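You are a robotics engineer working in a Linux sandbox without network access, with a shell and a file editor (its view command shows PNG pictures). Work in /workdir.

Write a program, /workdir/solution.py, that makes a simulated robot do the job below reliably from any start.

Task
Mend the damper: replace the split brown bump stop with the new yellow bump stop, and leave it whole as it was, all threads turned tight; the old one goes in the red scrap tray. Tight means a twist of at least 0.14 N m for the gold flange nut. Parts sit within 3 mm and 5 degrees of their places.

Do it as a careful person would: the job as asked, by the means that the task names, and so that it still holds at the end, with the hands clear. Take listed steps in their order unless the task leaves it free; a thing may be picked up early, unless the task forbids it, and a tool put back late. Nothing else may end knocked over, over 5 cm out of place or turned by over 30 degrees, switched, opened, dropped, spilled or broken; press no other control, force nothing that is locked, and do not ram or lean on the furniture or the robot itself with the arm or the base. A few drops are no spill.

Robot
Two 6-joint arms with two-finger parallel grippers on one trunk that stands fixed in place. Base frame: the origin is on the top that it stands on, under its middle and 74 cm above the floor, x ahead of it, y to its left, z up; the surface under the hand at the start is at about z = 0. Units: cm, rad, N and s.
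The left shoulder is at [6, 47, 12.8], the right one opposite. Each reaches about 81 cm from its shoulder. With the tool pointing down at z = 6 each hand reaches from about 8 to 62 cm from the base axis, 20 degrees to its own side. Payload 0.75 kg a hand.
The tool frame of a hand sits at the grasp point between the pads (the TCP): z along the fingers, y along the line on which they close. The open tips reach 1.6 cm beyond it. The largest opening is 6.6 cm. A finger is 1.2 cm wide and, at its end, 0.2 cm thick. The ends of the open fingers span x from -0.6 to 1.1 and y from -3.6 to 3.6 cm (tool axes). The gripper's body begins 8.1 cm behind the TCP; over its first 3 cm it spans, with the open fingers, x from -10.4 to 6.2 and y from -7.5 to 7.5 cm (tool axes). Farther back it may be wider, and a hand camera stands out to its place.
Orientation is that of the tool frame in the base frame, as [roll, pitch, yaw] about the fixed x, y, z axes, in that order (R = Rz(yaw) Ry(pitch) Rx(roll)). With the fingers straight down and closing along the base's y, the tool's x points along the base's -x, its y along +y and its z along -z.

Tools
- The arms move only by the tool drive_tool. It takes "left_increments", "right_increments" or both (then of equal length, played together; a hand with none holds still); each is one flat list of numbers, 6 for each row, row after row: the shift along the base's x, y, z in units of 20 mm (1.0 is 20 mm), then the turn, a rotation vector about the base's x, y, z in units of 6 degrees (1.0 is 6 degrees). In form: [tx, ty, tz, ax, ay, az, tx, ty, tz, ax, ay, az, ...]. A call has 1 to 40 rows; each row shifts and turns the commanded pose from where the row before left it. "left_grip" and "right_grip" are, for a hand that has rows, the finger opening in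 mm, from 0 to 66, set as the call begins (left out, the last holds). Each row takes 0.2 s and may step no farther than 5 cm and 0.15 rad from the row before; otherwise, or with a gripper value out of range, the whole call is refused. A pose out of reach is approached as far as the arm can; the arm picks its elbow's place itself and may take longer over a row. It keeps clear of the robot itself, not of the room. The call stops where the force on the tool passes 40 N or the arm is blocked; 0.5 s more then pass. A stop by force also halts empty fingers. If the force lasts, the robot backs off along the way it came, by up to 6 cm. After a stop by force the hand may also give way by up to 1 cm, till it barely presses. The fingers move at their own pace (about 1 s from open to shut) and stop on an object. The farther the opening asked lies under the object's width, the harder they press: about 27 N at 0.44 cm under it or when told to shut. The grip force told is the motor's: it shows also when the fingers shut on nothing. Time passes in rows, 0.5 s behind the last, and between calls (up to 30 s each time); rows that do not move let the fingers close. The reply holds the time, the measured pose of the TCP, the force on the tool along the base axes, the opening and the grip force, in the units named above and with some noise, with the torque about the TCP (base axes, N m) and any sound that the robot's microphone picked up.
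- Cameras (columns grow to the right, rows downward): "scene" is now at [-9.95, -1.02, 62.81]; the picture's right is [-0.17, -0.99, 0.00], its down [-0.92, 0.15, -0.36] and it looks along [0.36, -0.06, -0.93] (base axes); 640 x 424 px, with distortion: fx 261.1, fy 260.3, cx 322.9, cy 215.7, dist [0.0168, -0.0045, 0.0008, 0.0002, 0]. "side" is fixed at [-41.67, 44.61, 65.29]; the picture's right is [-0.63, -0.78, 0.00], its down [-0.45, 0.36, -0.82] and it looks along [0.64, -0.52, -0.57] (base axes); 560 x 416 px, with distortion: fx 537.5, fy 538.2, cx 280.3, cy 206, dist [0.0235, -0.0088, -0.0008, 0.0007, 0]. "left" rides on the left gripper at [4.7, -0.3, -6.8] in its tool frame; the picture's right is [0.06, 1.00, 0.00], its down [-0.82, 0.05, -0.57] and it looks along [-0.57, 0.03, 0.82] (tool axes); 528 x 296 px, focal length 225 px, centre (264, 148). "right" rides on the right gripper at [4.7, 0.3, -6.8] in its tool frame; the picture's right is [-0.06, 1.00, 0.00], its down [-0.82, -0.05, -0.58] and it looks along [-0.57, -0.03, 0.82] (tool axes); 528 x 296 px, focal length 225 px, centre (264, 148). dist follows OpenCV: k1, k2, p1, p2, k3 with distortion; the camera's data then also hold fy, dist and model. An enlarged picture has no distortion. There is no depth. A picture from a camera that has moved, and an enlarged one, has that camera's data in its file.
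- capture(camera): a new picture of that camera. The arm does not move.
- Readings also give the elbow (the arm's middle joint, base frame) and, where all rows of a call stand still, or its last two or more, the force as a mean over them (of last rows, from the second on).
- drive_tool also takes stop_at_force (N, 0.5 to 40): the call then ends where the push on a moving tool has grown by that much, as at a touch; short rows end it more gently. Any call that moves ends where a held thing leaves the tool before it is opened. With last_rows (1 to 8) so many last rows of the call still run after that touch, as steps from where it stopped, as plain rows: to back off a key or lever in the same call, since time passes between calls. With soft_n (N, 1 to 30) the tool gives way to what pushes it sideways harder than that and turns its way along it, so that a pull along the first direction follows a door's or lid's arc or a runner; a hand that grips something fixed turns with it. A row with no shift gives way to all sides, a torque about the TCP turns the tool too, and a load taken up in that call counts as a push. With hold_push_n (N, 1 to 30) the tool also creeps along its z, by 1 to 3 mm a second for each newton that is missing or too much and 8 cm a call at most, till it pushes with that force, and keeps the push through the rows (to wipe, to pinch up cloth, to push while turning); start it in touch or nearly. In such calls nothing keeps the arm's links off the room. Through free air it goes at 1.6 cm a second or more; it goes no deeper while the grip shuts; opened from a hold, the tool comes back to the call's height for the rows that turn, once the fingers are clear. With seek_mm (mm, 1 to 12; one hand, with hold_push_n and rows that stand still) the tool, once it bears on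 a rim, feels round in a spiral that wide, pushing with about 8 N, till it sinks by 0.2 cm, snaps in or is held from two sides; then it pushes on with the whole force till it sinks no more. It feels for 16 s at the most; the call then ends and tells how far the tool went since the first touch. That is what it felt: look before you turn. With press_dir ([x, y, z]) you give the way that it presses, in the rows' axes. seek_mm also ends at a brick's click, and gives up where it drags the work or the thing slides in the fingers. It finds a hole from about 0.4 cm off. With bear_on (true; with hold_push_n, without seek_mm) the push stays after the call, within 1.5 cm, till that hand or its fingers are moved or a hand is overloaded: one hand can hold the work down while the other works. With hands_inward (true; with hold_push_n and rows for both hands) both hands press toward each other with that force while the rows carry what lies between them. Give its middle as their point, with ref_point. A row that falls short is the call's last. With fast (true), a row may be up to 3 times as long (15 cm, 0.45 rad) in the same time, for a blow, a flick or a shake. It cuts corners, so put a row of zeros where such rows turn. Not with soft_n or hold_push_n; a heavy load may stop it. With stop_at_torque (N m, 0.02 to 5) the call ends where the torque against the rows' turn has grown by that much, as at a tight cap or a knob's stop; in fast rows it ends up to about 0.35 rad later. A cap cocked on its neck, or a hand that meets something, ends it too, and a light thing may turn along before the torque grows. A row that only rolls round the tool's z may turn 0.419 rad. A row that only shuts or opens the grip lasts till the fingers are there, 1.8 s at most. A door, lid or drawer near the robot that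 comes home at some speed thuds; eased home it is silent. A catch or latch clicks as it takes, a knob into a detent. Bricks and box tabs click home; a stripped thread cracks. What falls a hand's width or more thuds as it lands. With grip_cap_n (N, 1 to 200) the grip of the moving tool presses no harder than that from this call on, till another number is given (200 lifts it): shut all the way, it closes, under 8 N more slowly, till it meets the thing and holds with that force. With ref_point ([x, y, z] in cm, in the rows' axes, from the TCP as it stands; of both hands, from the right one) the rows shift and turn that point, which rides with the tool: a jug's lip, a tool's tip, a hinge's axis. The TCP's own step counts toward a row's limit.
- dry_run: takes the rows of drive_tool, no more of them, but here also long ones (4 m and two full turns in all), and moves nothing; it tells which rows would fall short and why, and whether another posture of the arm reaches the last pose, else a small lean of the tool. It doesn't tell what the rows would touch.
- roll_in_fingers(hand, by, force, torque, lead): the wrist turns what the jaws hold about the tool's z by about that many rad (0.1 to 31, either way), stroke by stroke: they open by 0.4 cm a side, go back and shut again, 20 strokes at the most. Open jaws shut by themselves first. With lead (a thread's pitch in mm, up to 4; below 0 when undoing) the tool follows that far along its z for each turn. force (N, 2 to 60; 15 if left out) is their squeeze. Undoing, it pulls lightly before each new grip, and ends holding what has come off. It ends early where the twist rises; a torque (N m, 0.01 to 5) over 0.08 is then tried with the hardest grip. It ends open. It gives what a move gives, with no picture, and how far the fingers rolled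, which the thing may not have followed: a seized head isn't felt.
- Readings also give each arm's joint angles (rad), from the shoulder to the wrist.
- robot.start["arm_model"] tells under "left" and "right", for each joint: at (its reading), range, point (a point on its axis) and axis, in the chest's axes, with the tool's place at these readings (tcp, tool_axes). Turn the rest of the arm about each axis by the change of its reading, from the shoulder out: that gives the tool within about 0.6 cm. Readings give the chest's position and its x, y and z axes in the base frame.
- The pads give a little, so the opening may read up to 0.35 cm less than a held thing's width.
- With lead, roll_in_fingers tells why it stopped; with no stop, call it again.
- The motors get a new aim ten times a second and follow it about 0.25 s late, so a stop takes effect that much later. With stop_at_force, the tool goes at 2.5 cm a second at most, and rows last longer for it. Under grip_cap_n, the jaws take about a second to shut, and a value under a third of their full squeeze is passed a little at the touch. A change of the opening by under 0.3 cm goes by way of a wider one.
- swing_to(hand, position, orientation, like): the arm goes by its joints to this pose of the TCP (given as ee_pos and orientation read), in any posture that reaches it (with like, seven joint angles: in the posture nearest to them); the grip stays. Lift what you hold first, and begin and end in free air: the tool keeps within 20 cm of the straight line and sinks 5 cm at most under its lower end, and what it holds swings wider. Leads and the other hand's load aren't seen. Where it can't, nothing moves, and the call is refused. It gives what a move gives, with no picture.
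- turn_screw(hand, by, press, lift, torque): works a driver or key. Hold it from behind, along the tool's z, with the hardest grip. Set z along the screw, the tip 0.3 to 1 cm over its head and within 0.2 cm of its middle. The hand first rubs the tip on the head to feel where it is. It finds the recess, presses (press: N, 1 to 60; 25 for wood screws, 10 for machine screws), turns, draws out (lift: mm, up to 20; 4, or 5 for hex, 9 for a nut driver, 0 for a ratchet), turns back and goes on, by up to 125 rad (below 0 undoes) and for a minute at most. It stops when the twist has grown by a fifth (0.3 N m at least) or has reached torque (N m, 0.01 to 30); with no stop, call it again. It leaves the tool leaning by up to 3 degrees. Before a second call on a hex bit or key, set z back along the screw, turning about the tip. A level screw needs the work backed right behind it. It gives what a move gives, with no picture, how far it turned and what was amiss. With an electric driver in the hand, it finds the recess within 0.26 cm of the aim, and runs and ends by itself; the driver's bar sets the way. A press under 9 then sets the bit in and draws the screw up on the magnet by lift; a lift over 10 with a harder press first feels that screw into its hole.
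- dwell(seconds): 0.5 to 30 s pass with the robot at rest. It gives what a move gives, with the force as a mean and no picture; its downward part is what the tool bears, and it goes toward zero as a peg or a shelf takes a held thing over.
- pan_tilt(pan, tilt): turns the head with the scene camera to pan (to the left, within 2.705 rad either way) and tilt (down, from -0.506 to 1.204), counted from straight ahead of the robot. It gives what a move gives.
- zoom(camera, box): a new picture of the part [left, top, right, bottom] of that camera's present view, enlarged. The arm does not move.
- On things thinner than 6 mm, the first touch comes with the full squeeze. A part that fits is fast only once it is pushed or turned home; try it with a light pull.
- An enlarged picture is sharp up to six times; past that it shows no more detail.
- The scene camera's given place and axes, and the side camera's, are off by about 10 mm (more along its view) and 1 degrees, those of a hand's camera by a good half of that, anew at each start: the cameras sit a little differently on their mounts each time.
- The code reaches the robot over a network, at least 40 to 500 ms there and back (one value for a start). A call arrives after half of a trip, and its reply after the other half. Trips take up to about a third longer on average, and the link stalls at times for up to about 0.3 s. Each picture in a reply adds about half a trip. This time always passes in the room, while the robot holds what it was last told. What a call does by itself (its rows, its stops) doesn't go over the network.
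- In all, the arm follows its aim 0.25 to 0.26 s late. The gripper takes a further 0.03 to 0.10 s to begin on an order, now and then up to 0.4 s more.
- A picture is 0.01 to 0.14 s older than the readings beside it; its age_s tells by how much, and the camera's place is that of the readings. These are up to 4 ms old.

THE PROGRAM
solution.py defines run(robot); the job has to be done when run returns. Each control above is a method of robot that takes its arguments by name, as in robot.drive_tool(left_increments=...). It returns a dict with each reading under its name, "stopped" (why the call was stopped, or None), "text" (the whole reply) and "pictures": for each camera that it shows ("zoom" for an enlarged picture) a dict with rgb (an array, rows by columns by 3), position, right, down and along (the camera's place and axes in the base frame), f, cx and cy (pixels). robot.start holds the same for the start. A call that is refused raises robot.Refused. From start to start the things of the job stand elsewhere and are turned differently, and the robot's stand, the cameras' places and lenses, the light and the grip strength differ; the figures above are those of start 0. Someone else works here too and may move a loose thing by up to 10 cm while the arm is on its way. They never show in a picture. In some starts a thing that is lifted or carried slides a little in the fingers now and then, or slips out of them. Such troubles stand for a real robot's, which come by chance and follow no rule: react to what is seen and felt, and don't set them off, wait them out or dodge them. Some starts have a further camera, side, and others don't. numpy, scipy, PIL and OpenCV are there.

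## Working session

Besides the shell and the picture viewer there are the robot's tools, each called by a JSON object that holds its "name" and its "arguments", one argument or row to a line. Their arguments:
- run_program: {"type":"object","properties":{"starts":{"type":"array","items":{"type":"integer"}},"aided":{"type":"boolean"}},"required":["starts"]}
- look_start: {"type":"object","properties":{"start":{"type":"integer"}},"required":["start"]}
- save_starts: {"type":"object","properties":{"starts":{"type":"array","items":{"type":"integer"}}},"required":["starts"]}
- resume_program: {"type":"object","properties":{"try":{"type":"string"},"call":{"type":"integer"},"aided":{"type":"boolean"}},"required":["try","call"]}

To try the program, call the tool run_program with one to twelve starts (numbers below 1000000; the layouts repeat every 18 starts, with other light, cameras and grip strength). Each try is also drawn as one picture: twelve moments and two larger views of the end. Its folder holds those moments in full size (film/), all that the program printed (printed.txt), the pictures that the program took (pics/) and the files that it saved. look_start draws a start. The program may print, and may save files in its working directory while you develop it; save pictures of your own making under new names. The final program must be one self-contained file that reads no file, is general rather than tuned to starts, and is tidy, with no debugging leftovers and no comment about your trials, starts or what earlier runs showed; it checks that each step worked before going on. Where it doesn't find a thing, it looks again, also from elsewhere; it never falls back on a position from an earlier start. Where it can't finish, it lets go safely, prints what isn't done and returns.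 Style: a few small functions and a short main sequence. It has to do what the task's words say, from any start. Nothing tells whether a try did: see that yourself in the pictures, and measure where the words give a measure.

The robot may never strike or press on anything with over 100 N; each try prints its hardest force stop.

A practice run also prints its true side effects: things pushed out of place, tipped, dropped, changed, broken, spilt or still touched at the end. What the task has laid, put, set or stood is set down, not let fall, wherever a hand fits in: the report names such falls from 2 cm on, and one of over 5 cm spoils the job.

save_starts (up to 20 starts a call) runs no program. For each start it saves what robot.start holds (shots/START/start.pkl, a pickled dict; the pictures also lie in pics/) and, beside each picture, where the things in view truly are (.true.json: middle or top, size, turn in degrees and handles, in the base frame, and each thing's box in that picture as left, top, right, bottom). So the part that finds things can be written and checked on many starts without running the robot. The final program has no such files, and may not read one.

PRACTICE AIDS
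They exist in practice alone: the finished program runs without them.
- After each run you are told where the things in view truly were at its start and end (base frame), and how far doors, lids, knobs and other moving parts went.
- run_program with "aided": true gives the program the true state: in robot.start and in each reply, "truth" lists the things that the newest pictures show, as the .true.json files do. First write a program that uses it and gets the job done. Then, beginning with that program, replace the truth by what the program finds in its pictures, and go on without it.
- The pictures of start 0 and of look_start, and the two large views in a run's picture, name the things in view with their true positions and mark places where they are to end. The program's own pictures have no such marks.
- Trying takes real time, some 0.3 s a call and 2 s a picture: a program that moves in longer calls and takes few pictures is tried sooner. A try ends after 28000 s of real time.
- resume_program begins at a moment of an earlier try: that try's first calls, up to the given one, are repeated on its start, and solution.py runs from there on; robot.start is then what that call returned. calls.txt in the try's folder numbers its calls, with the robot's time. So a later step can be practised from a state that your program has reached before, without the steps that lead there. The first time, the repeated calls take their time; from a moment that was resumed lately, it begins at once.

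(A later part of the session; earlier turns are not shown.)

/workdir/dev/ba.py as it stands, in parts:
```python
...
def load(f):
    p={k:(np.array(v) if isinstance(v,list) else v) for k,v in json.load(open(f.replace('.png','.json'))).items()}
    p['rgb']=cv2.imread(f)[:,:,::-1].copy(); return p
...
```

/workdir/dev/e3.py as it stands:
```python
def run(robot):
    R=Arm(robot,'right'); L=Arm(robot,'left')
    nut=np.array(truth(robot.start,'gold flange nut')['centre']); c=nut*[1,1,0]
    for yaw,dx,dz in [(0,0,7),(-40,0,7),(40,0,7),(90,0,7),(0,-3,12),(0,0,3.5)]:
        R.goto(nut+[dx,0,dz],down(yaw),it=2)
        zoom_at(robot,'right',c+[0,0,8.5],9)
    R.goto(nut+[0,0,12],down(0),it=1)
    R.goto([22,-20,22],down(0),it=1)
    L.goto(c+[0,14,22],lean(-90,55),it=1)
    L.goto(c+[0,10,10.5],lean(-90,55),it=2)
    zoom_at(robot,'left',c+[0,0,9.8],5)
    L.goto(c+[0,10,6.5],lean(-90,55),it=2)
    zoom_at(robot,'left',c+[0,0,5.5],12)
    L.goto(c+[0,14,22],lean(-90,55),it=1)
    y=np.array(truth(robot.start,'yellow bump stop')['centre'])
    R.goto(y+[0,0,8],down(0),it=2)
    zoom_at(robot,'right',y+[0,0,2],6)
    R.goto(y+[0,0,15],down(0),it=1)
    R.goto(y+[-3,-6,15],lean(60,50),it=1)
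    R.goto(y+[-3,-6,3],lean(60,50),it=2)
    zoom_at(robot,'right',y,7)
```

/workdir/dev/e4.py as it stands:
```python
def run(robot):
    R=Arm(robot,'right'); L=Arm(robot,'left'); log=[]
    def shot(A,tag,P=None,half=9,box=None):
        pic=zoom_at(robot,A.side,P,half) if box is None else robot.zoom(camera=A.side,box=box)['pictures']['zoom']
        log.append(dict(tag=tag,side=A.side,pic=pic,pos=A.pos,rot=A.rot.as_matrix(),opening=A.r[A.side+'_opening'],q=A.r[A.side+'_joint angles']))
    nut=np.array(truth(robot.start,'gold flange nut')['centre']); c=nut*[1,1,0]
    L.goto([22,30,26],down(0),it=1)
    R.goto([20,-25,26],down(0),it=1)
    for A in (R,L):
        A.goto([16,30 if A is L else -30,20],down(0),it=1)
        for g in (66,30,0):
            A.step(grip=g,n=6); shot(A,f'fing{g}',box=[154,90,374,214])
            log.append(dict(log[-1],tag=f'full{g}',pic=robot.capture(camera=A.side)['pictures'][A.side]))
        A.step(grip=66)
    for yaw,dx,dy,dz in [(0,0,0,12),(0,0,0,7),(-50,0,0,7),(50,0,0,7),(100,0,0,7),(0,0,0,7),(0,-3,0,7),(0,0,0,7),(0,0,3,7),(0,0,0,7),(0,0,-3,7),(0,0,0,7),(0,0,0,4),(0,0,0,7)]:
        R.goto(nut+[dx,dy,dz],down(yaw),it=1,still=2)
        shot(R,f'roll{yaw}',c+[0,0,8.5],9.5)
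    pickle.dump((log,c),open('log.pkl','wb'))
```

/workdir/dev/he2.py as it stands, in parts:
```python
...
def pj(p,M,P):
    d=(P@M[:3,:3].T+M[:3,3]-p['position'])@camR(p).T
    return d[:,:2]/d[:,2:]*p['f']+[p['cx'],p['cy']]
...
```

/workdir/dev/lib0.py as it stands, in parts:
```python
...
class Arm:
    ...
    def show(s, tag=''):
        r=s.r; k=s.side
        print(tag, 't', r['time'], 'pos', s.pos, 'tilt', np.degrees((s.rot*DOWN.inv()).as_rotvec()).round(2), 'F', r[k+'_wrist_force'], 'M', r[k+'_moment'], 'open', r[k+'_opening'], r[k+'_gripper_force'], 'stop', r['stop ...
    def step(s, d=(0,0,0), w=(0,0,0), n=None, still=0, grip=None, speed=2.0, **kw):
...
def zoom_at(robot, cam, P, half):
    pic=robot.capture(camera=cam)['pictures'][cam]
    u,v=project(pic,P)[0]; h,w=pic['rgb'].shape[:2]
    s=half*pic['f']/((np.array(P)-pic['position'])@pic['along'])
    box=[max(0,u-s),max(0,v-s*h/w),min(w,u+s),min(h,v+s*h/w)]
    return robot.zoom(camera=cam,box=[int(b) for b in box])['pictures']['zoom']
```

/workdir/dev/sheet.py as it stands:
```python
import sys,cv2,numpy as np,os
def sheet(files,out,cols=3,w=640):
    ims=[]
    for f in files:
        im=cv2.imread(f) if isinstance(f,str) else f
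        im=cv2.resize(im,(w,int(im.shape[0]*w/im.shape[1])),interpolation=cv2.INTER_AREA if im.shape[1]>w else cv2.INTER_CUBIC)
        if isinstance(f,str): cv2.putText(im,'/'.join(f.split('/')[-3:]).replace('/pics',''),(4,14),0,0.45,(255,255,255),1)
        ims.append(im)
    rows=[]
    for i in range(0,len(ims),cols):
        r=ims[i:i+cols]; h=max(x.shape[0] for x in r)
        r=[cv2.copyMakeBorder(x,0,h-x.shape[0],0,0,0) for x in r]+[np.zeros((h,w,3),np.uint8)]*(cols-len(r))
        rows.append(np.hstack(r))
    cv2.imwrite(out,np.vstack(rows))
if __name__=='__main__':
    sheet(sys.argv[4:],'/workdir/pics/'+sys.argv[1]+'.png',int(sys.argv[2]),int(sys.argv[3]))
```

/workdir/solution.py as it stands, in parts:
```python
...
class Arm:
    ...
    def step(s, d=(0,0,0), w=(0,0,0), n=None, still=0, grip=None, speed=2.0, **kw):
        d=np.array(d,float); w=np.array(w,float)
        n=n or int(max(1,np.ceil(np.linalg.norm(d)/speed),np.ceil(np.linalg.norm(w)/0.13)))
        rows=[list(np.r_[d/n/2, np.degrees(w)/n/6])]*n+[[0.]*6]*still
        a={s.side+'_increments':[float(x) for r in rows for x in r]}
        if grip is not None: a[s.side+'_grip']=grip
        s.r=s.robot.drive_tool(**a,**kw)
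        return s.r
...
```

View /workdir/pics/a.png

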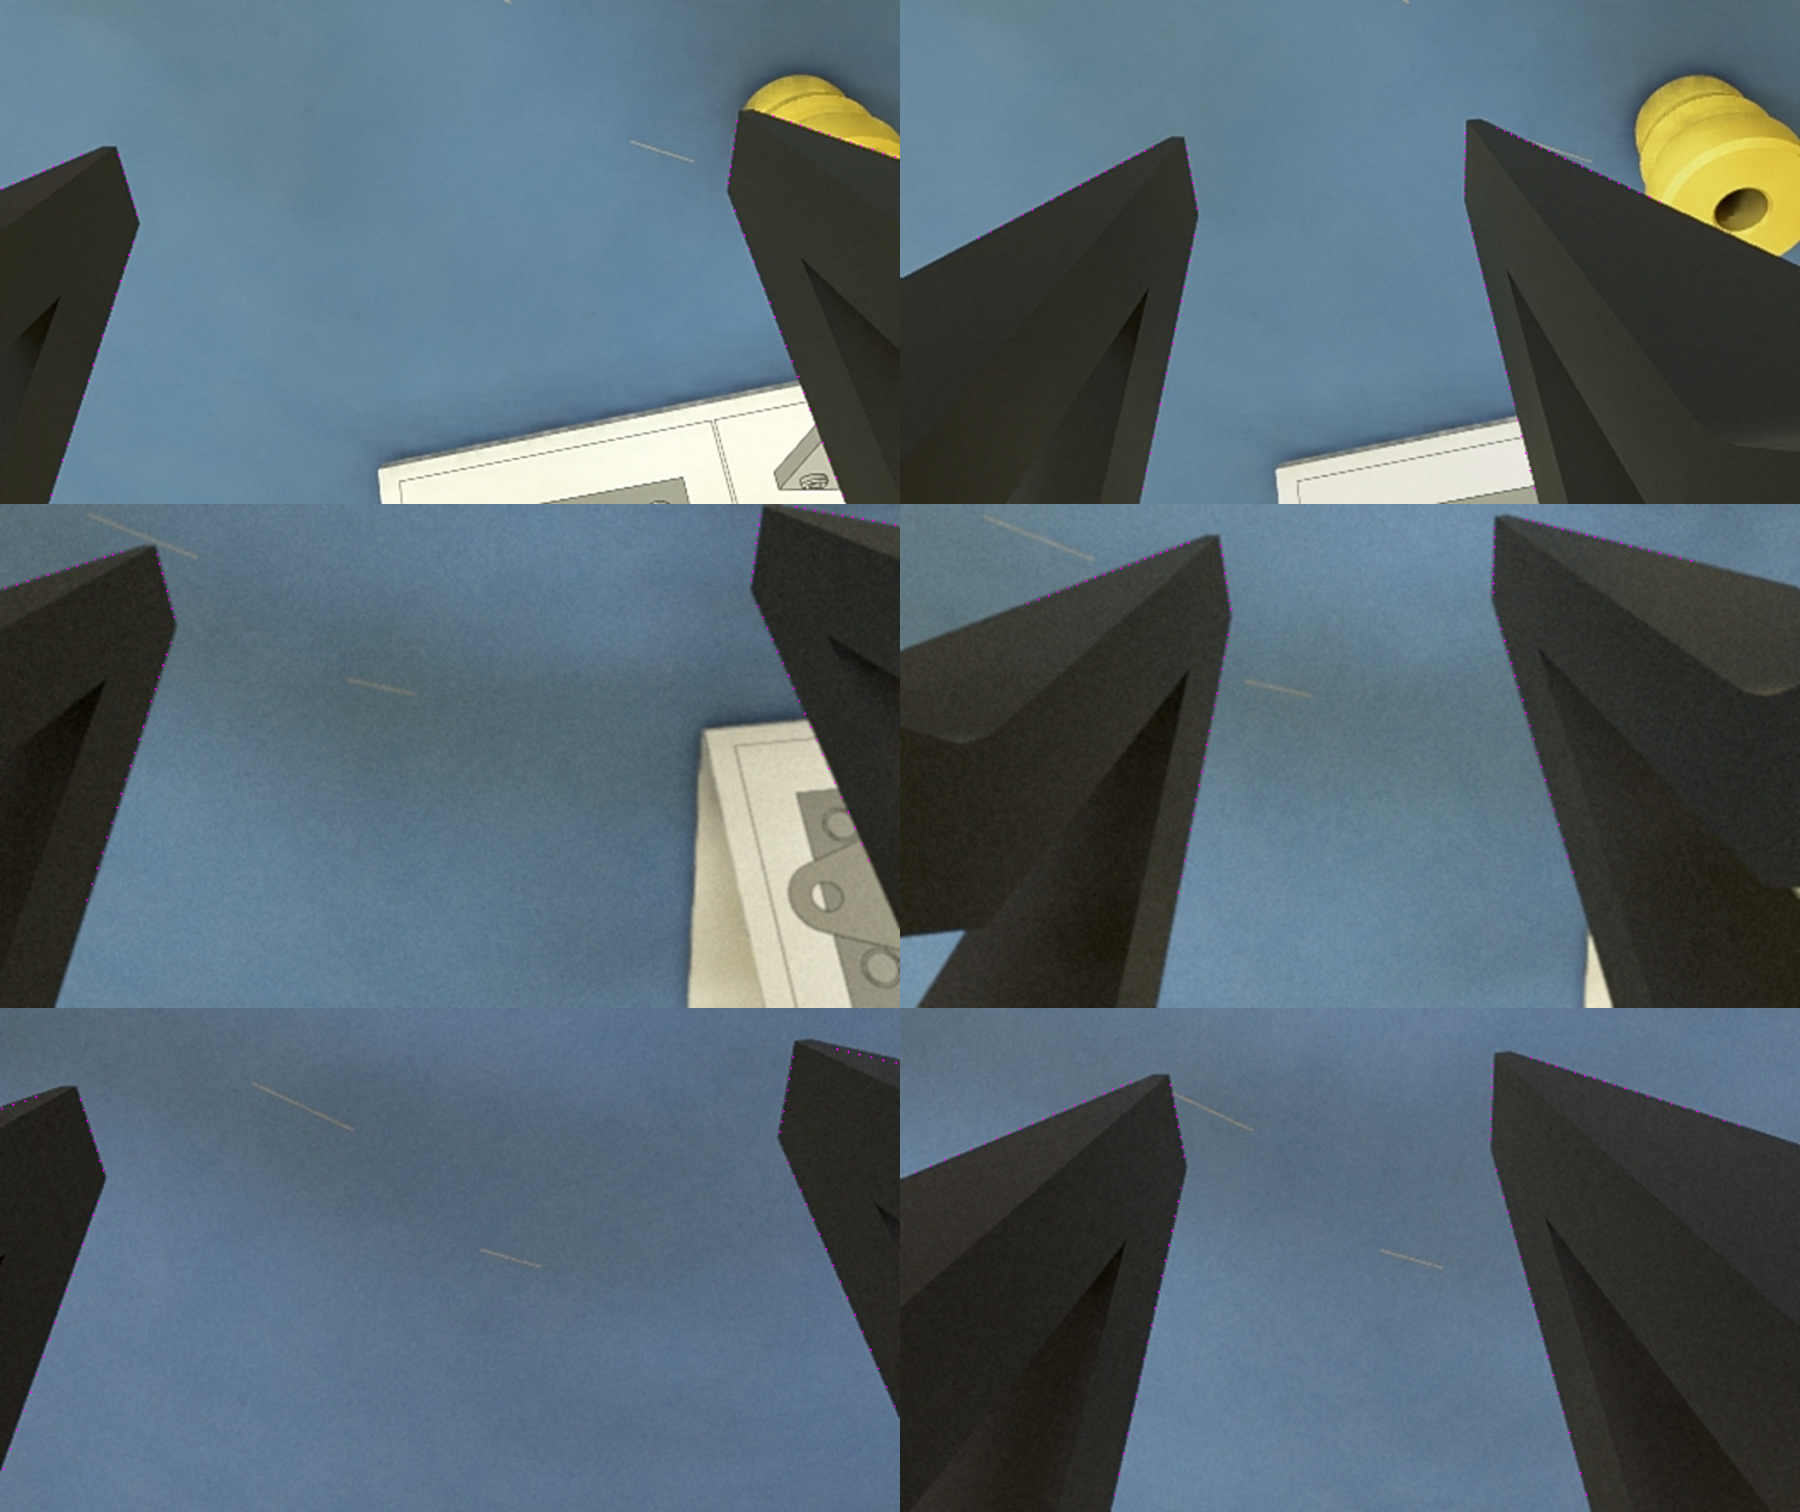

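```bash
cd /workdir
mkdir -p src; cat > src/a_geometry.py <<'E'
"""Replace the bump stop of a damper: take it apart, scrap the old stop, build it up again."""
import cv2
import numpy as np
from scipy.optimize import least_squares
from scipy.spatial.transform import Rotation

# Lengths are in cm. Poses are 4x4 matrices; a part's origin is the middle of its underside.
UP = np.array([0.0, 0.0, 1.0])
inv, norm = np.linalg.inv, np.linalg.norm


def pose(at=(0, 0, 0), turn=(0, 0, 0)):
    out = np.eye(4)
    out[:3, :3], out[:3, 3] = Rotation.from_rotvec(turn).as_matrix(), at
    return out


def spin(degrees):
    return pose(turn=UP * np.radians(degrees))


def rise(height):
    return pose(UP * height)


def carry(frame, points):
    return np.asarray(points) @ frame[:3, :3].T + frame[:3, 3]


def gap(start, goal):
    """Shift and rotation vector, in base axes, that lead from one pose to another."""
    return np.r_[goal[:3, 3] - start[:3, 3], Rotation.from_matrix(goal[:3, :3] @ start[:3, :3].T).as_rotvec()]


def nudged(frame, step):
    out = pose(turn=step[3:]) @ frame if len(step) > 3 else frame.copy()
    out[:3, 3] = frame[:3, 3] + step[:3]
    return out


def heading(frame):
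    return np.degrees(np.arctan2(frame[1, 0], frame[0, 0]))


def slant(frame, up=UP):
    return np.degrees(np.arccos(np.clip(frame[:3, 2] @ up, -1, 1)))


def wrap(degrees, period):
    return (degrees + period / 2) % period - period / 2

E
cat > src/b_shapes.py <<'E'

# ---------------------------------------------------------------- shapes
# A shape is a function of the eye's place. It gives convex layers, the nearest first, each as
# (edge lines, body points); a layer's body hides the edges of the layers after it.

def ring(radius, z, middle=(0, 0), start=0, end=360, count=36):
    a = np.radians(np.linspace(start, end, count + 1))
    return np.c_[middle[0] + radius * np.cos(a), middle[1] + radius * np.sin(a), np.full(len(a), z)]


def line(a, b, count=10):
    return np.linspace(a, b, count + 1)


def polygon(corners, count):
    return [line(a, b, count) for a, b in zip(corners, corners[1:])]


def flanks(radius, low, high, eye):
    side = np.cross(UP, eye) / norm(eye[:2]) * radius
    return [line(s * side + low * UP, s * side + high * UP, 8) for s in (1, -1)]


def nut_shape(eye):
    corners = ring(0.98, 1.04, count=6)
    return [(polygon(corners, 6) + [ring(0.4, 1.1, count=24)], np.r_[corners, corners - 0.84 * UP]),
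            ([ring(1.1, 0.2)], ring(1.1, 0.2))]


def mount_shape(eye):
    angle = np.degrees(np.arcsin(1.5 / 4.5))
    ends = [ring(1.09, 0.8, (0, y), a + angle, a + 180 - angle, 14) for y, a in ((4.5, 0), (-4.5, 180))]
    waist = ring(2.59, 0.8, start=-angle, end=angle, count=1)
    sides = [line(waist[1] * [sx, sy, 1], ends[0][0] * [sx, sy, 1]) for sx in (1, -1) for sy in (1, -1)]
    holes = [ring(0.455, 0.8, (0, y), count=18) for y in (4.5, -4.5)]
    flange = np.vstack(ends + sides)
    return [([ring(1.79, 2.2, count=60), ring(2.39, 2.2, count=48)], np.r_[ring(2.4, 2.2), ring(2.4, 0.8)]),
            (ends + sides + holes, np.r_[flange, flange - 0.8 * UP])]


def stop_shape(eye):
    towards = np.degrees(np.arctan2(eye[1], eye[0]))
    edges = [ring(0.76, 5.5), ring(2.3, 5.33, start=towards + 90, end=towards + 270, count=30),
             ring(2.15, 5.5, start=towards - 80, end=towards + 80, count=20)]
    return [(edges + flanks(2.3, 3.7, 5.3, eye), np.r_[ring(2.3, 5.4), ring(2.3, 3.6), ring(1.7, 0.3)])]


def foot_shape(eye):
    corners = [(3.4 * x, 4.6 * y, 0.8) for x, y in ((1, 1), (1, -1), (-1, -1), (-1, 1), (1, 1))]
    return [([], np.r_[ring(2.1, 1.8), ring(2.1, 0.8)]), (polygon(corners, 24), corners)]


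def finger_shape(opening):
    layers = []
    for side in (1, -1):
        near, far, back = (np.array([x, side * (opening / 2 + y), 1.6]) for x, y in ((0.77, 0), (-0.2, 0), (0.77, 0.22)))
        inner, outer = np.array([-0.37, 0.102 * side, -1]), np.array([0.181, 0.475 * side, -1])
        layers.append(([line(near, far, 10), line(far, far + 3 * inner, 20), line(back, back + 2.5 * outer, 16)],
                       np.array([near, far, back, far + 4 * inner, back + 4 * outer])))
    return lambda eye: layers


def stack(*parts):
    """One shape of several (shape, pose) pairs, the topmost first."""
    return lambda eye: [([carry(at, edge) for edge in edges], carry(at, body))
                        for shape, at in parts for edges, body in shape(carry(inv(at), eye))]

E
cat > src/c_vision.py <<'E'

# ---------------------------------------------------------------- seeing

class View:
    """A picture and its camera; `screens` are bodies (base frame) that stand before everything else."""

    def __init__(self, picture, correction=np.eye(4), screens=()):
        self.rgb, self.screens = picture["rgb"], list(screens)
        camera = pose(picture["position"])
        camera[:3, :3] = Rotation.from_matrix(np.c_[picture["right"], picture["down"], picture["along"]]).as_matrix()
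        self.camera = camera @ correction
        self.eye = self.camera[:3, 3]
        self.focal = np.array([picture["f"], picture.get("fy", picture["f"])])
        self.middle = np.array([picture["cx"], picture["cy"]]) - 0.5
        self.size = np.array(self.rgb.shape[1::-1])
        self.tone = np.sqrt(self.rgb.astype(np.float32) / max(np.percentile(self.rgb, 90), 1.0)).astype(np.float32)

    def pixel(self, points):
        local = carry(inv(self.camera), points)
        return local[..., :2] / np.maximum(local[..., 2:], 0.1) * self.focal + self.middle

    def ray(self, pixel):
        return self.camera[:3, :3] @ np.r_[(np.asarray(pixel) - self.middle) / self.focal, 1]

    def on_level(self, pixel, z):
        ray = self.ray(pixel)
        return self.eye + ray * (z - self.eye[2]) / ray[2]

    def covers(self, body):
        mask = np.zeros(self.size[::-1], np.uint8)
        cv2.fillConvexPoly(mask, cv2.convexHull(np.round(self.pixel(body)).astype(np.int32)), 1)
        return cv2.dilate(mask, np.ones((5, 5)))

    def edges(self, shape, at):
        """The shape's edge points that are in sight, with their pixels and normals in the picture."""
        hidden = sum((self.covers(body) for body in self.screens), np.zeros(self.size[::-1], np.uint8))
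        points, ways = [np.zeros((0, 3))], [np.zeros((0, 2))]
        for lines, body in shape(carry(inv(at), self.eye)):
            for edge in lines:
                ends = self.pixel(carry(at, edge))
                uv = np.round((ends[1:] + ends[:-1]) / 2).astype(int)
                seen = np.all((uv > 2) & (uv < self.size - 3), axis=1)
                seen[seen] = hidden[uv[seen, 1], uv[seen, 0]] == 0
                points.append(((edge[1:] + edge[:-1]) / 2)[seen])
                ways.append(np.diff(ends, axis=0)[seen])
            hidden |= self.covers(carry(at, body))
        points, ways = np.vstack(points), np.vstack(ways)
        return points, self.pixel(carry(at, points)), ways[:, ::-1] * [1, -1] / (norm(ways, axis=1)[:, None] + 1e-9)


def edge_maps(view):
    """For eight directions, how clearly an edge with that normal lies near each pixel (0 to 1)."""
    tone = cv2.GaussianBlur(view.tone, (0, 0), 1.3)
    gx, gy = (cv2.Sobel(tone, -1, *d) / 8 for d in ((1, 0), (0, 1)))
    across = [norm(gx * np.cos(a) + gy * np.sin(a), axis=2) for a in np.arange(8) * np.pi / 8]
    clear = [np.clip((across[k] - 1.5 * across[k - 4]) / 0.04, 0, 1).astype(np.float32) for k in range(8)]
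    return np.array([cv2.blur(cv2.dilate(c, np.ones((3, 3))), (3, 3)) for c in clear])


def match(view, shape, guesses, reach):
    """Slide each guessed pose across the picture by up to `reach` cm; gives the best one."""
    maps, best = edge_maps(view), (-1, guesses[0])
    for at in guesses:
        points, uv, normals = view.edges(shape, at)
        if len(points) < 20:
            continue
        depth = carry(inv(view.camera) @ at, points)[:, 2].mean()
        steps = np.arange(-(reach * view.focal[0] / depth // 2), reach * view.focal[0] / depth / 2 + 1).astype(int) * 2
        way = np.round(np.arctan2(normals[:, 1], normals[:, 0]) * 8 / np.pi).astype(int) % 8
        u, v = (np.clip(np.round(uv[:, k, None]).astype(int) + steps, 0, view.size[k] - 1) for k in (0, 1))
        score = maps[way[:, None, None], v[:, :, None], u[:, None, :]].mean(axis=0)
        row, column = np.unravel_index(score.argmax(), score.shape)
        if score.max() > best[0]:
            best = score.max(), nudged(at, view.camera[:3, :2] @ (steps[[column, row]] * depth / view.focal))
    return best[1]


def refine(view, shape, at, tilt, turn):
    """Draw the shape onto the picture's edges; `tilt` and `turn` (degrees) say how far it may rotate.

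    Gives the pose and the share of the shape's edges that the picture bears out."""
    tone, first, support = cv2.GaussianBlur(view.tone, (0, 0), 0.9), at, 0.0
    stiffness = 2 / np.radians([tilt, tilt, turn])
    for radius in (9, 9, 6, 6, 4, 3, 3):
        points, uv, normals = view.edges(shape, at)
        if len(points) < 20:
            return at, 0.0
        offsets = np.arange(-radius - 0.75, radius + 0.8, 0.25)
        probes = (uv[:, None] + offsets[None, :, None] * normals[:, None]).astype(np.float32)
        profile = cv2.remap(tone, probes, None, cv2.INTER_CUBIC, borderMode=cv2.BORDER_REPLICATE)
        contrast, offsets = norm(profile[:, 6:] - profile[:, :-6], axis=2), offsets[3:-3]
        peak = np.argmax(contrast * np.exp(-0.7 * (offsets / radius) ** 2), axis=1)
        found, strength = uv + offsets[peak, None] * normals, contrast[np.arange(len(peak)), peak]
        weight = np.clip(strength / 0.08, 0, 1)

        def misfit(step):
            moved = nudged(at, step)
            miss = weight * np.sum((view.pixel(carry(moved, points)) - found) * normals, axis=1)
            soft = miss / np.sqrt(1 + np.abs(miss) / (radius / 8))
            return np.r_[soft, stiffness * (first[:3, :3].T @ gap(first, moved)[3:])]

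        at = nudged(at, least_squares(misfit, np.zeros(6), method="lm", max_nfev=40).x)
        support = np.mean((np.abs(offsets[peak]) <= 1.25) & (strength > 0.025))
    return at, support


def locate(view, shape, guess, reach, depth=0.0, turns=(0,), tilt=1.0, turn=10.0):
    """Pose and support of a shape that is within `reach` across and `depth` along the line of sight."""
    sight = guess[:3, 3] - view.eye
    depths = np.arange(-(depth // (0.04 * norm(sight))), depth / (0.04 * norm(sight)) + 0.01) * 0.04
    guesses = [nudged(guess, sight * d) @ spin(a) for d in depths for a in turns]
    return refine(view, shape, match(view, shape, guesses, reach), tilt, turn)

E
cat > dev/build.sh <<'E'
#!/bin/bash
# build.sh [extra files] : concatenates src parts (+ experiment) into solution.py
cd /workdir; cat src/[a-y]_*.py "$@" > solution.py; python3 -m py_compile solution.py && cp solution.py dev/sol.py
E
chmod +x dev/build.sh; dev/build.sh
cat > dev/dv.py <<'E'
import sys; sys.path.insert(0,'/workdir/dev')
from sol import *
import pickle, json, glob, time
from sheet import sheet
np.set_printoptions(precision=3,suppress=True,linewidth=170)
def loadpic(f):
    p={k:(np.array(v) if isinstance(v,list) else v) for k,v in json.load(open(f.replace('.png','.json'))).items()}
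    p['rgb']=cv2.imread(f)[:,:,::-1].copy(); return p
def draw(view,shape,at,text='',k=2):
    im=cv2.resize(view.rgb[:,:,::-1],None,fx=k,fy=k,interpolation=cv2.INTER_CUBIC)
    for u in view.edges(shape,at)[1]: cv2.circle(im,tuple((((u+.5)*k-.5)*16).astype(int)),22,(255,0,255),-1,shift=4)
    cv2.putText(im,text,(6,im.shape[0]-10),0,.8,(255,255,255),2); return im
def deg(g): return np.r_[g[:3],np.degrees(g[3:])]
E
cat > dev/t1.py <<'E'
from dv import *
data=pickle.load(open('dev/he.pkl','rb')); Es=pickle.load(open('dev/Es.pkl','rb'))
for s,(log,c) in data.items():
    print(s,'roll',deg(Es[s]))
    for e in log:
        if e['tag'] in('fing66','fing30','full66','full30'):
            tool=pose(e['pos']); tool[:3,:3]=e['rot']; v=View(e['pic']); t=time.time()
            at,sup=locate(v,finger_shape(e['opening']),tool,2.0,1.6,tilt=.6,turn=.6)
            print('  ',e['side'],e['tag'],deg(gap(np.eye(4),inv(tool)@at)),round(sup,2),round(time.time()-t,2))
E
python3 dev/t1.py
```

```text
0 roll [-0.705 -0.242 -0.224  0.401 -0.454  0.207]
   right fing66 [-0.723 -0.166  0.122  0.174 -0.095 -0.158] 1.0 0.17
   right full66 [-0.704 -0.177  0.098  0.129 -0.068 -0.164] 1.0 0.11
   right fing30 [-0.713 -0.16   0.136  0.209 -0.119 -0.19 ] 1.0 0.15
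   right full30 [-0.684 -0.156  0.086  0.16  -0.046 -0.113] 1.0 0.1
   left fing66 [ 0.309  0.168  0.03  -0.269  0.026  0.293] 1.0 0.14
   left full66 [ 0.318  0.166  0.031 -0.163 -0.067  0.258] 1.0 0.12
   left fing30 [ 0.297  0.165  0.068 -0.308 -0.116  0.262] 1.0 0.16
   left full30 [ 0.312  0.161  0.023 -0.205 -0.056  0.179] 1.0 0.11
1 roll [ 0.203  0.15   0.239  0.53  -0.625 -0.015]
   right fing66 [ 0.117  0.123  1.083  0.238 -0.137 -0.402] 1.0 0.14
   right full66 [ 0.128  0.126  1.034  0.172 -0.102 -0.284] 1.0 0.11
   right fing30 [ 0.108  0.104  1.162  0.24  -0.243 -0.353] 1.0 0.15
   right full30 [ 0.144  0.111  1.022  0.203 -0.072 -0.223] 1.0 0.11
   left fing66 [-0.235  0.649 -0.946  0.063 -0.007  0.068] 1.0 0.14
   left full66 [-0.23   0.646 -0.944  0.035 -0.081 -0.017] 0.98 0.11
   left fing30 [-0.27   0.64  -0.874  0.088 -0.097 -0.011] 1.0 0.15
   left full30 [-0.255  0.634 -0.921  0.073 -0.031 -0.062] 1.0 0.1
5 roll [ 0.448 -0.114 -0.242  0.252 -0.127  0.135]
   right fing66 [ 0.415 -0.052 -0.59   0.118  0.036 -0.245] 1.0 0.14
   right full66 [ 0.429 -0.052 -0.604  0.105 -0.033 -0.211] 1.0 0.1
   right fing30 [ 0.381 -0.035 -0.576  0.084 -0.109 -0.27 ] 1.0 0.14
   right full30 [ 0.396 -0.03  -0.629  0.108 -0.045 -0.148] 1.0 0.09
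   left fing66 [-0.176  0.     0.362 -0.008  0.014  0.313] 1.0 0.14
   left full66 [-0.164 -0.003  0.336 -0.073 -0.016  0.214] 1.0 0.11
   left fing30 [-0.181  0.004  0.406 -0.029 -0.021  0.276] 1.0 0.16
   left full30 [-0.158 -0.003  0.321 -0.055 -0.025  0.097] 1.0 0.11
9 roll [ 0.941 -0.16  -0.531  0.179 -0.379 -0.102]
   right fing66 [ 0.987 -0.196 -1.167  0.198  0.012 -0.343] 0.98 0.15
   right full66 [ 1.007 -0.205 -1.182  0.18  -0.094 -0.384] 1.0 0.12
   right fing30 [ 0.959 -0.253 -1.128  0.149 -0.234 -0.397] 1.0 0.16
   right full30 [ 0.972 -0.25  -1.178  0.174 -0.084 -0.282] 1.0 0.11
   left fing66 [ 1.167 -0.366 -0.982  0.078 -0.004 -0.152] 1.0 0.13
   left full66 [ 1.181 -0.363 -0.978  0.087 -0.014 -0.075] 1.0 0.09
   left fing30 [ 1.118 -0.353 -0.891  0.235 -0.093 -0.067] 1.0 0.15
   left full30 [ 1.132 -0.364 -0.933  0.135 -0.012 -0.033] 1.0 0.12
12 roll [ 0.338 -0.176 -0.179 -0.117  0.39   0.097]
   right fing66 [ 0.322 -0.231  0.325 -0.022  0.161 -0.328] 1.0 0.16
   right full66 [ 0.33  -0.229  0.319  0.063  0.008 -0.307] 1.0 0.11
   right fing30 [ 0.287 -0.242  0.448  0.014  0.109 -0.304] 1.0 0.17
   right full30 [ 0.296 -0.24   0.412  0.07   0.04  -0.166] 1.0 0.12
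   left fing66 [-0.074  0.151  0.113 -0.177  0.05   0.482] 1.0 0.16
   left full66 [-0.076  0.144  0.094 -0.193 -0.039  0.407] 0.99 0.11
   left fing30 [-0.115  0.166  0.196 -0.221 -0.119  0.429] 1.0 0.14
   left full30 [-0.106  0.159  0.151 -0.189 -0.037  0.232] 1.0 0.09
15 roll [ 0.307  0.238 -0.013 -0.19   0.006  0.236]
   right fing66 [ 0.372  0.304 -0.108  0.013  0.007 -0.244] 0.98 0.13
   right full66 [ 0.383  0.302 -0.124  0.086 -0.029 -0.262] 1.0 0.1
   right fing30 [ 0.364  0.298 -0.103 -0.07  -0.058 -0.318] 1.0 0.17
   right full30 [ 0.378  0.29  -0.16   0.04  -0.015 -0.151] 1.0 0.12
   left fing66 [ 0.242 -0.381 -0.112  0.087 -0.059 -0.053] 1.0 0.14
   left full66 [ 0.257 -0.381 -0.111  0.023 -0.096  0.007] 1.0 0.12
   left fing30 [ 0.232 -0.381 -0.122  0.09  -0.282  0.024] 1.0 0.17
   left full30 [ 0.245 -0.372 -0.159  0.027 -0.078  0.016] 1.0 0.11
```

```bash
cd /workdir; cat > src/d_hand.py <<'E'

# ---------------------------------------------------------------- the hands

DOWN = pose(turn=(0, np.pi, 0))     # the tool on an upright part, closing along the part's y
TIPS = 1.6                          # how far the fingertips reach beyond the TCP
WIDE = 66


class Trouble(Exception):
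    """A step that did not work."""


class Hand:
    def __init__(self, robot, side):
        self.robot, self.side, self.reply = robot, side, robot.start
        self.correction = np.eye(4)
        self.plain = robot.start["pictures"][side]
        self.mounting = inv(self.tool) @ View(self.plain).camera

    def reading(self, name):
        return np.array(self.reply[f"{self.side}_{name}"])

    @property
    def tool(self):
        return pose(self.reading("ee_pos"), Rotation.from_euler("xyz", self.reading("orientation")).as_rotvec())

    @property
    def opening(self):
        return float(self.reading("opening"))

    def drive(self, step=np.zeros(6), pace=2.0, rest=0, grip=None, **options):
        """Shift and turn the commanded pose, `pace` cm a row, then stand for `rest` rows."""
        step = np.r_[step, np.zeros(6 - len(step))]
        count = int(np.clip(np.ceil(max(norm(step[:3]) / pace, norm(step[3:]) / 0.13)), 1, 40 - rest))
        row = np.r_[step[:3] / 2, np.degrees(step[3:]) / 6] / count
        options[f"{self.side}_increments"] = row.tolist() * count + [0.0] * 6 * rest
        if grip is not None:
            options[f"{self.side}_grip"] = grip
        self.reply = self.robot.drive_tool(**options)
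        return self.reply["stopped"]

    def grip(self, millimetres, **options):
        self.drive(rest=4, grip=millimetres, **options)

    def move(self, goal, within=0.6, pace=2.0, tries=8, **options):
        """Go to a pose, correcting for the sag and friction of the joints."""
        for _ in range(tries):
            miss = gap(self.tool, goal)
            if norm(miss[:3] * [1, 1, 0.6]) < within and norm(miss[3:]) < 0.008 + within / 20:
                break
            if self.drive(miss, pace, **options):
                raise Trouble(f"the {self.side} hand was stopped: {self.reply['stopped']}")
        return norm(gap(self.tool, goal)[:3])

    def look(self, point, radius):
        """An enlarged picture of what lies within `radius` of a point."""
        view = View(self.plain)
        view.camera = self.tool @ self.mounting @ self.correction
        view = View(self.robot.zoom(camera=self.side, box=frame_for(view, point, radius))["pictures"]["zoom"],
                    self.correction)
        view.screens = [carry(self.tool, body) for _, body in finger_shape(self.opening)(None)]
        return view

    def calibrate(self):
        """Find where the camera really sits, from how the fingers appear in it."""
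        view = View(self.robot.zoom(camera=self.side, box=[114, 60, 414, 228])["pictures"]["zoom"])
        fingers, support = locate(view, finger_shape(self.opening), self.tool, 2.2, 2.0, tilt=0.6, turn=0.6)
        self.correction = inv(view.camera) @ self.tool @ inv(fingers) @ view.camera
        return support > 0.8


def frame_for(view, point, radius):
    """The box of a picture that shows everything within `radius` of a point."""
    half = radius * view.focal[0] / max(carry(inv(view.camera), point)[2], 1.0) * view.size / view.size[1]
    half = np.clip(half, view.size / 12, view.size / 2)
    middle = np.clip(view.pixel(point), half, view.size - half)
    return [int(round(b)) for b in np.r_[middle - half, middle + half]]

E
cat > dev/dbg.py <<'E'

import pickle
np.set_printoptions(precision=2, suppress=True, linewidth=170)
def deg(g): return np.r_[g[:3], np.degrees(g[3:])]
def truth(r, name):
    for t in r.get('truth', []):
        if t['name'] == name: return t
def show(h, tag='', text=False):
    r = h.reply; k = h.side
    print(tag, 't', r['time'], deg(gap(DOWN, h.tool)), 'F', r[k+'_wrist_force'], 'M', r[k+'_moment'], 'open', r[k+'_opening'], r[k+'_gripper_force'], 'stop', r['stopped'])
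    if text: print('   TEXT', [l for l in r['text'].split('\n') if not l.startswith(('left_', 'right_', 'chest', 'head', 'time'))])
_n = [0]
def snap(view, shape, at, text=''):
    im = cv2.resize(view.rgb[:, :, ::-1], None, fx=2, fy=2, interpolation=cv2.INTER_CUBIC)
    if shape is not None:
        for u in view.edges(shape, at)[1]: cv2.circle(im, tuple((((u+.5)*2-.5)*16).astype(int)), 22, (255, 0, 255), -1, shift=4)
    cv2.putText(im, text, (6, im.shape[0]-10), 0, .8, (255, 255, 255), 2)
    _n[0] += 1; cv2.imwrite(f'fit_{_n[0]:03d}.jpg', im)
def watch(robot, point, radius=5, cam='scene'):
    v = View(robot.start['pictures'][cam]) if cam in robot.start['pictures'] else View(robot.capture(camera=cam)['pictures'][cam])
    r = robot.zoom(camera=cam, box=frame_for(v, np.array(point, float), radius)); snap(View(r['pictures']['zoom']), None, None, cam)
    for n in ('gold flange nut', 'top mount', 'yellow bump stop', 'split brown bump stop'):
        t = truth(r, n)
        if t: print('      truth', n, t['centre'], t['yaw'], t['tilt'])
E
cat > dev/e5.py <<'E'
def run(robot):
    R, L = Hand(robot, 'right'), Hand(robot, 'left')
    c = np.array(truth(robot.start, 'gold flange nut')['centre']) * [1, 1, 0]
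    L.move(pose([22, 30, 26]) @ DOWN, 2)
    print(R.calibrate())
    foot = pose(c); whole = stack((nut_shape, rise(10.4)), (mount_shape, rise(8)), (foot_shape, np.eye(4)))
    whole = stack((whole, rise(-10))); top = foot @ rise(10)
    R.move(top @ rise(9) @ DOWN, grip=34)
    for h, reach in ((9, 3), (5, 1), (2.35, .5), (2.35, .3)):
        print('err', R.move(top @ rise(h) @ DOWN, 0.6 if h > 6 else .08, pace=1, tries=12))
        v = R.look(top[:3, 3] - UP * 1.5, 5.5)
        top, sup = locate(v, whole, top, reach, reach / 2, tilt=6, turn=6)
        show(R); print(h, deg(gap(pose(c) @ rise(10), top)), sup, 'tool in top', deg(gap(DOWN, inv(top) @ R.tool))); snap(v, whole, top)
    watch(robot, c + [0, 0, 11]); watch(robot, c + [0, 0, 11], cam='side')
    for by in (-3.14, -6.28, -31):
        R.reply = robot.roll_in_fingers(hand='right', by=by, lead=-1.25, force=20); show(R, 'roll', True)
        watch(robot, c + [0, 0, 11], cam='side'); snap(R.look(top[:3, 3] + UP, 3), None, None)
E
dev/build.sh dev/dbg.py dev/e5.py
```

```text
(no output)
```

{"name": "run_program", "arguments": {
  "starts": [0],
  "aided": true
}}

```text
start 0: the program ran to its end; ended at 127 s after 26 calls; force stops 0; side effects: none; picture: runs/007_start0/film.png
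truly, at the start (base frame, cm): yellow bump stop middle [25.5, -19.5, 2.8], turned -28.0 degrees; top mount middle [18.0, 0.0, 9.2], turned -90.0 degrees; gold flange nut middle [18.0, 0.0, 10.9], turned -90.0 degrees; split brown bump stop middle [18.0, 0.0, 4.6], turned -90.0 degrees; scrap top [19.5, 24.0, 0.4], turned -90.0 degrees; leaflet middle [45.5, -11.2, 13.3], turned -74.0 degrees; red scrap tray middle [19.5, 24.0, 1.8], turned -90.0 degrees
truly, at the end (base frame, cm): yellow bump stop middle [25.5, -19.5, 2.8], turned -28.0 degrees; top mount middle [18.0, 0.0, 9.2], turned -90.0 degrees; gold flange nut middle [18.0, 0.0, 11.6], turned -63.0 degrees; split brown bump stop middle [18.0, 0.0, 4.6], turned -90.0 degrees; scrap top [19.5, 24.0, 0.4], turned -90.0 degrees; red scrap tray middle [19.5, 24.0, 1.8], turned -90.0 degrees; leaflet middle [45.5, -11.2, 13.3], turned -74.0 degrees; carton of spacers middle [50.5, 52.0, 2.1], turned -83.0 degrees
M [-0.09, 0.04, 0.01] open 3.39 0.0 stop None
9 [-0.35  0.42 -0.14  0.83  0.33 -2.65] 0.9820359281437125 tool in top [ 0.17 -0.77  9.17 -1.44 -0.46  3.02]
err 0.061477845322766636
 t 10.7 [17.71  0.4  14.84  0.78  0.21 -2.5 ] F [-1.6, -5.0, -1.4] M [0.13, 0.02, -0.02] open 3.39 0.1 stop None
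5 [-0.33  0.35 -0.14  0.83  0.43 -2.8 ] 0.9818731117824774 tool in top [-0.    0.13  4.98 -0.05 -0.21  0.3 ]
err 0.05835297922842889
 t 13.8 [17.69  0.28 12.16  0.91  0.61 -2.9 ] F [-0.2, -0.1, 0.7] M [-0.09, -0.04, 0.02] open 3.39 0.0 stop None
2.35 [-0.3   0.3  -0.15  0.8   0.41 -2.92] 0.9583333333333334 tool in top [-0.02  0.01  2.31  0.11  0.2   0.02]
err 0.050226955987892764
 t 13.8 [17.69  0.28 12.16  0.91  0.61 -2.9 ] F [-0.2, -0.1, 0.7] M [-0.09, -0.04, 0.02] open 3.39 0.0 stop None
2.35 [-0.3   0.29 -0.14  0.75  0.39 -2.95] 0.9758620689655172 tool in top [-0.02  0.02  2.3   0.15  0.23  0.04]
      truth gold flange nut [18.0, 0.0, 10.9] -90.0 0
      truth top mount [18.0, 0.0, 9.2] -90.0 0
      truth yellow bump stop [25.5, -19.5, 2.8] -28.0 0
      truth split brown bump stop [18.0, 0.0, 4.6] -90.0 0
      truth gold flange nut [18.0, 0.0, 10.9] -90.0 0
      truth top mount [18.0, 0.0, 9.2] -90.0 0
      truth yellow bump stop [25.5, -19.5, 2.8] -28.0 0
      truth split brown bump stop [18.0, 0.0, 4.6] -90.0 0
roll t 25.9 [ 17.73   0.29  12.12   1.04  -0.79 176.67] F [1.2, 3.0, 1.1] M [-0.11, 0.03, 0.0] open 2.63 0.1 stop None
   TEXT ['fingers rolled: -3.142', 'strokes: 2']
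      truth gold flange nut [18.0, 0.0, 11.0] 89.0 0
      truth top mount [18.0, 0.0, 9.2] -90.0 0
      truth yellow bump stop [25.5, -19.5, 2.8] -28.0 0
      truth split brown bump stop [18.0, 0.0, 4.6] -90.0 0
roll t 57.2 [ 17.66   0.19  12.35   1.3   -0.37 174.89] F [-0.7, -0.4, -0.2] M [-0.07, 0.02, -0.01] open 2.63 0.2 stop None
   TEXT ['fingers rolled: -6.283', 'strokes: 3']
      truth gold flange nut [18.0, 0.0, 11.2] 88.0 0
      truth top mount [18.0, 0.0, 9.2] -90.0 0
      truth yellow bump stop [25.5, -19.5, 2.8] -28.0 0
      truth split brown bump stop [18.0, 0.0, 4.6] -90.0 0
roll t 126.6 [  17.7     0.22   12.74   -0.9     0.49 -137.37] F [-1.4, -3.8, -0.6] M [0.13, -0.04, 0.01] open 2.69 0.0 stop None
   TEXT ['fingers rolled: -16.581', 'strokes: 5']
      truth gold flange nut [18.0, 0.0, 11.6] -63.0 0
      truth top mount [18.0, 0.0, 9.2] -90.0 0
      truth yellow bump stop [25.5, -19.5, 2.8] -28.0 0
      truth split brown bump stop [18.0, 0.0, 4.6] -90.0 0
```

```bash
cd /workdir; python3 dev/sheet.py a 4 480 runs/007_start0/fit_*.jpg
```

```text
(no output)
```

View /workdir/pics/a.png

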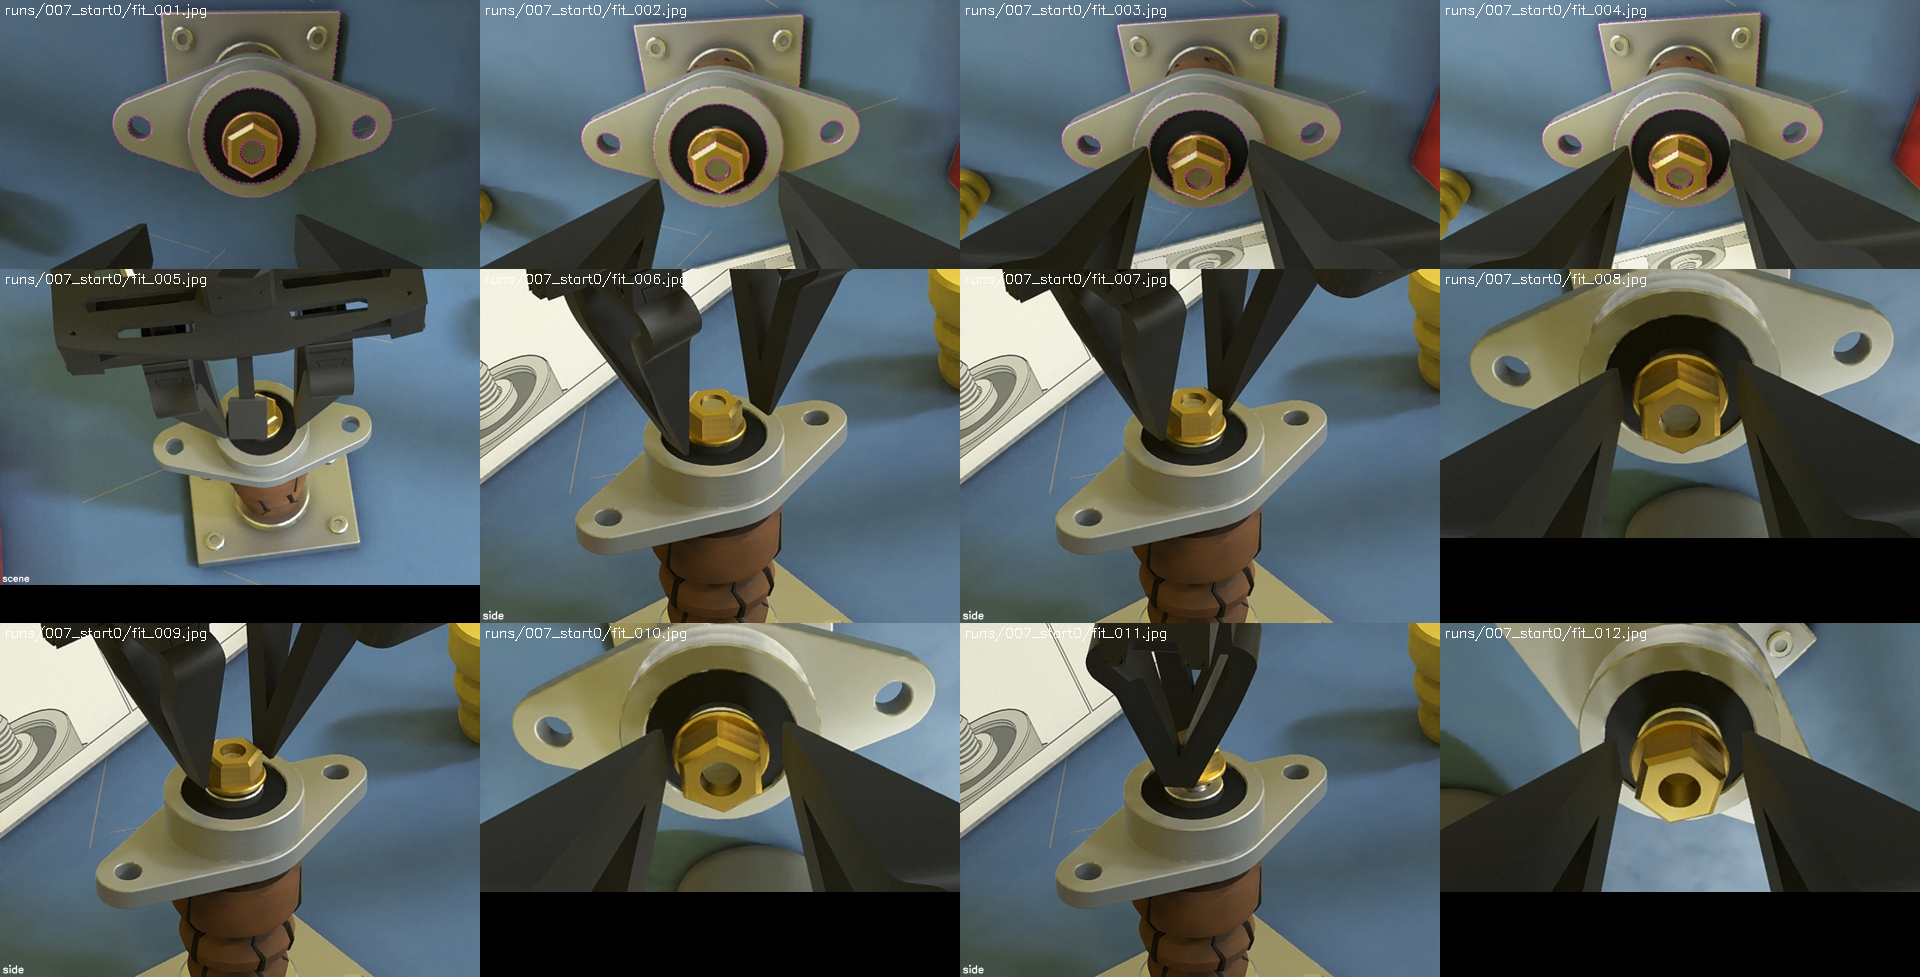

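```bash
cd /workdir; python3 - <<'E'
s=open('dev/e5.py').read()
s=s[:s.index("    watch(robot, c + [0, 0, 11]); watch")]
s+='''    for k in range(5):
        R.reply = robot.roll_in_fingers(hand='right', by=-31, lead=-1.5, force=20); show(R, 'roll', True); print(R.reply.keys())
        watch(robot, c + [0, 0, 11], cam='side'); snap(R.look(top[:3, 3] + UP, 3), None, None)
        if R.opening < 2: break
    R.drive([0, 0, 2], pace=.5); show(R, 'up', True); watch(robot, c + [0, 0, 11], cam='side'); snap(R.look(R.tool[:3, 3] - UP*2, 3), None, None)
    R.move(top @ rise(7) @ DOWN); show(R, 'up', True); watch(robot, c + [0, 0, 12], 3, cam='side'); snap(R.look(R.tool[:3, 3] - UP*3, 3), None, None)
    R.move(top @ pose([0,0,10]) @ DOWN); snap(R.look(top[:3, 3], 2), None, None)
'''
open('dev/e5.py','w').write(s)
E
dev/build.sh dev/dbg.py dev/e5.py
```

```text
(no output)
```

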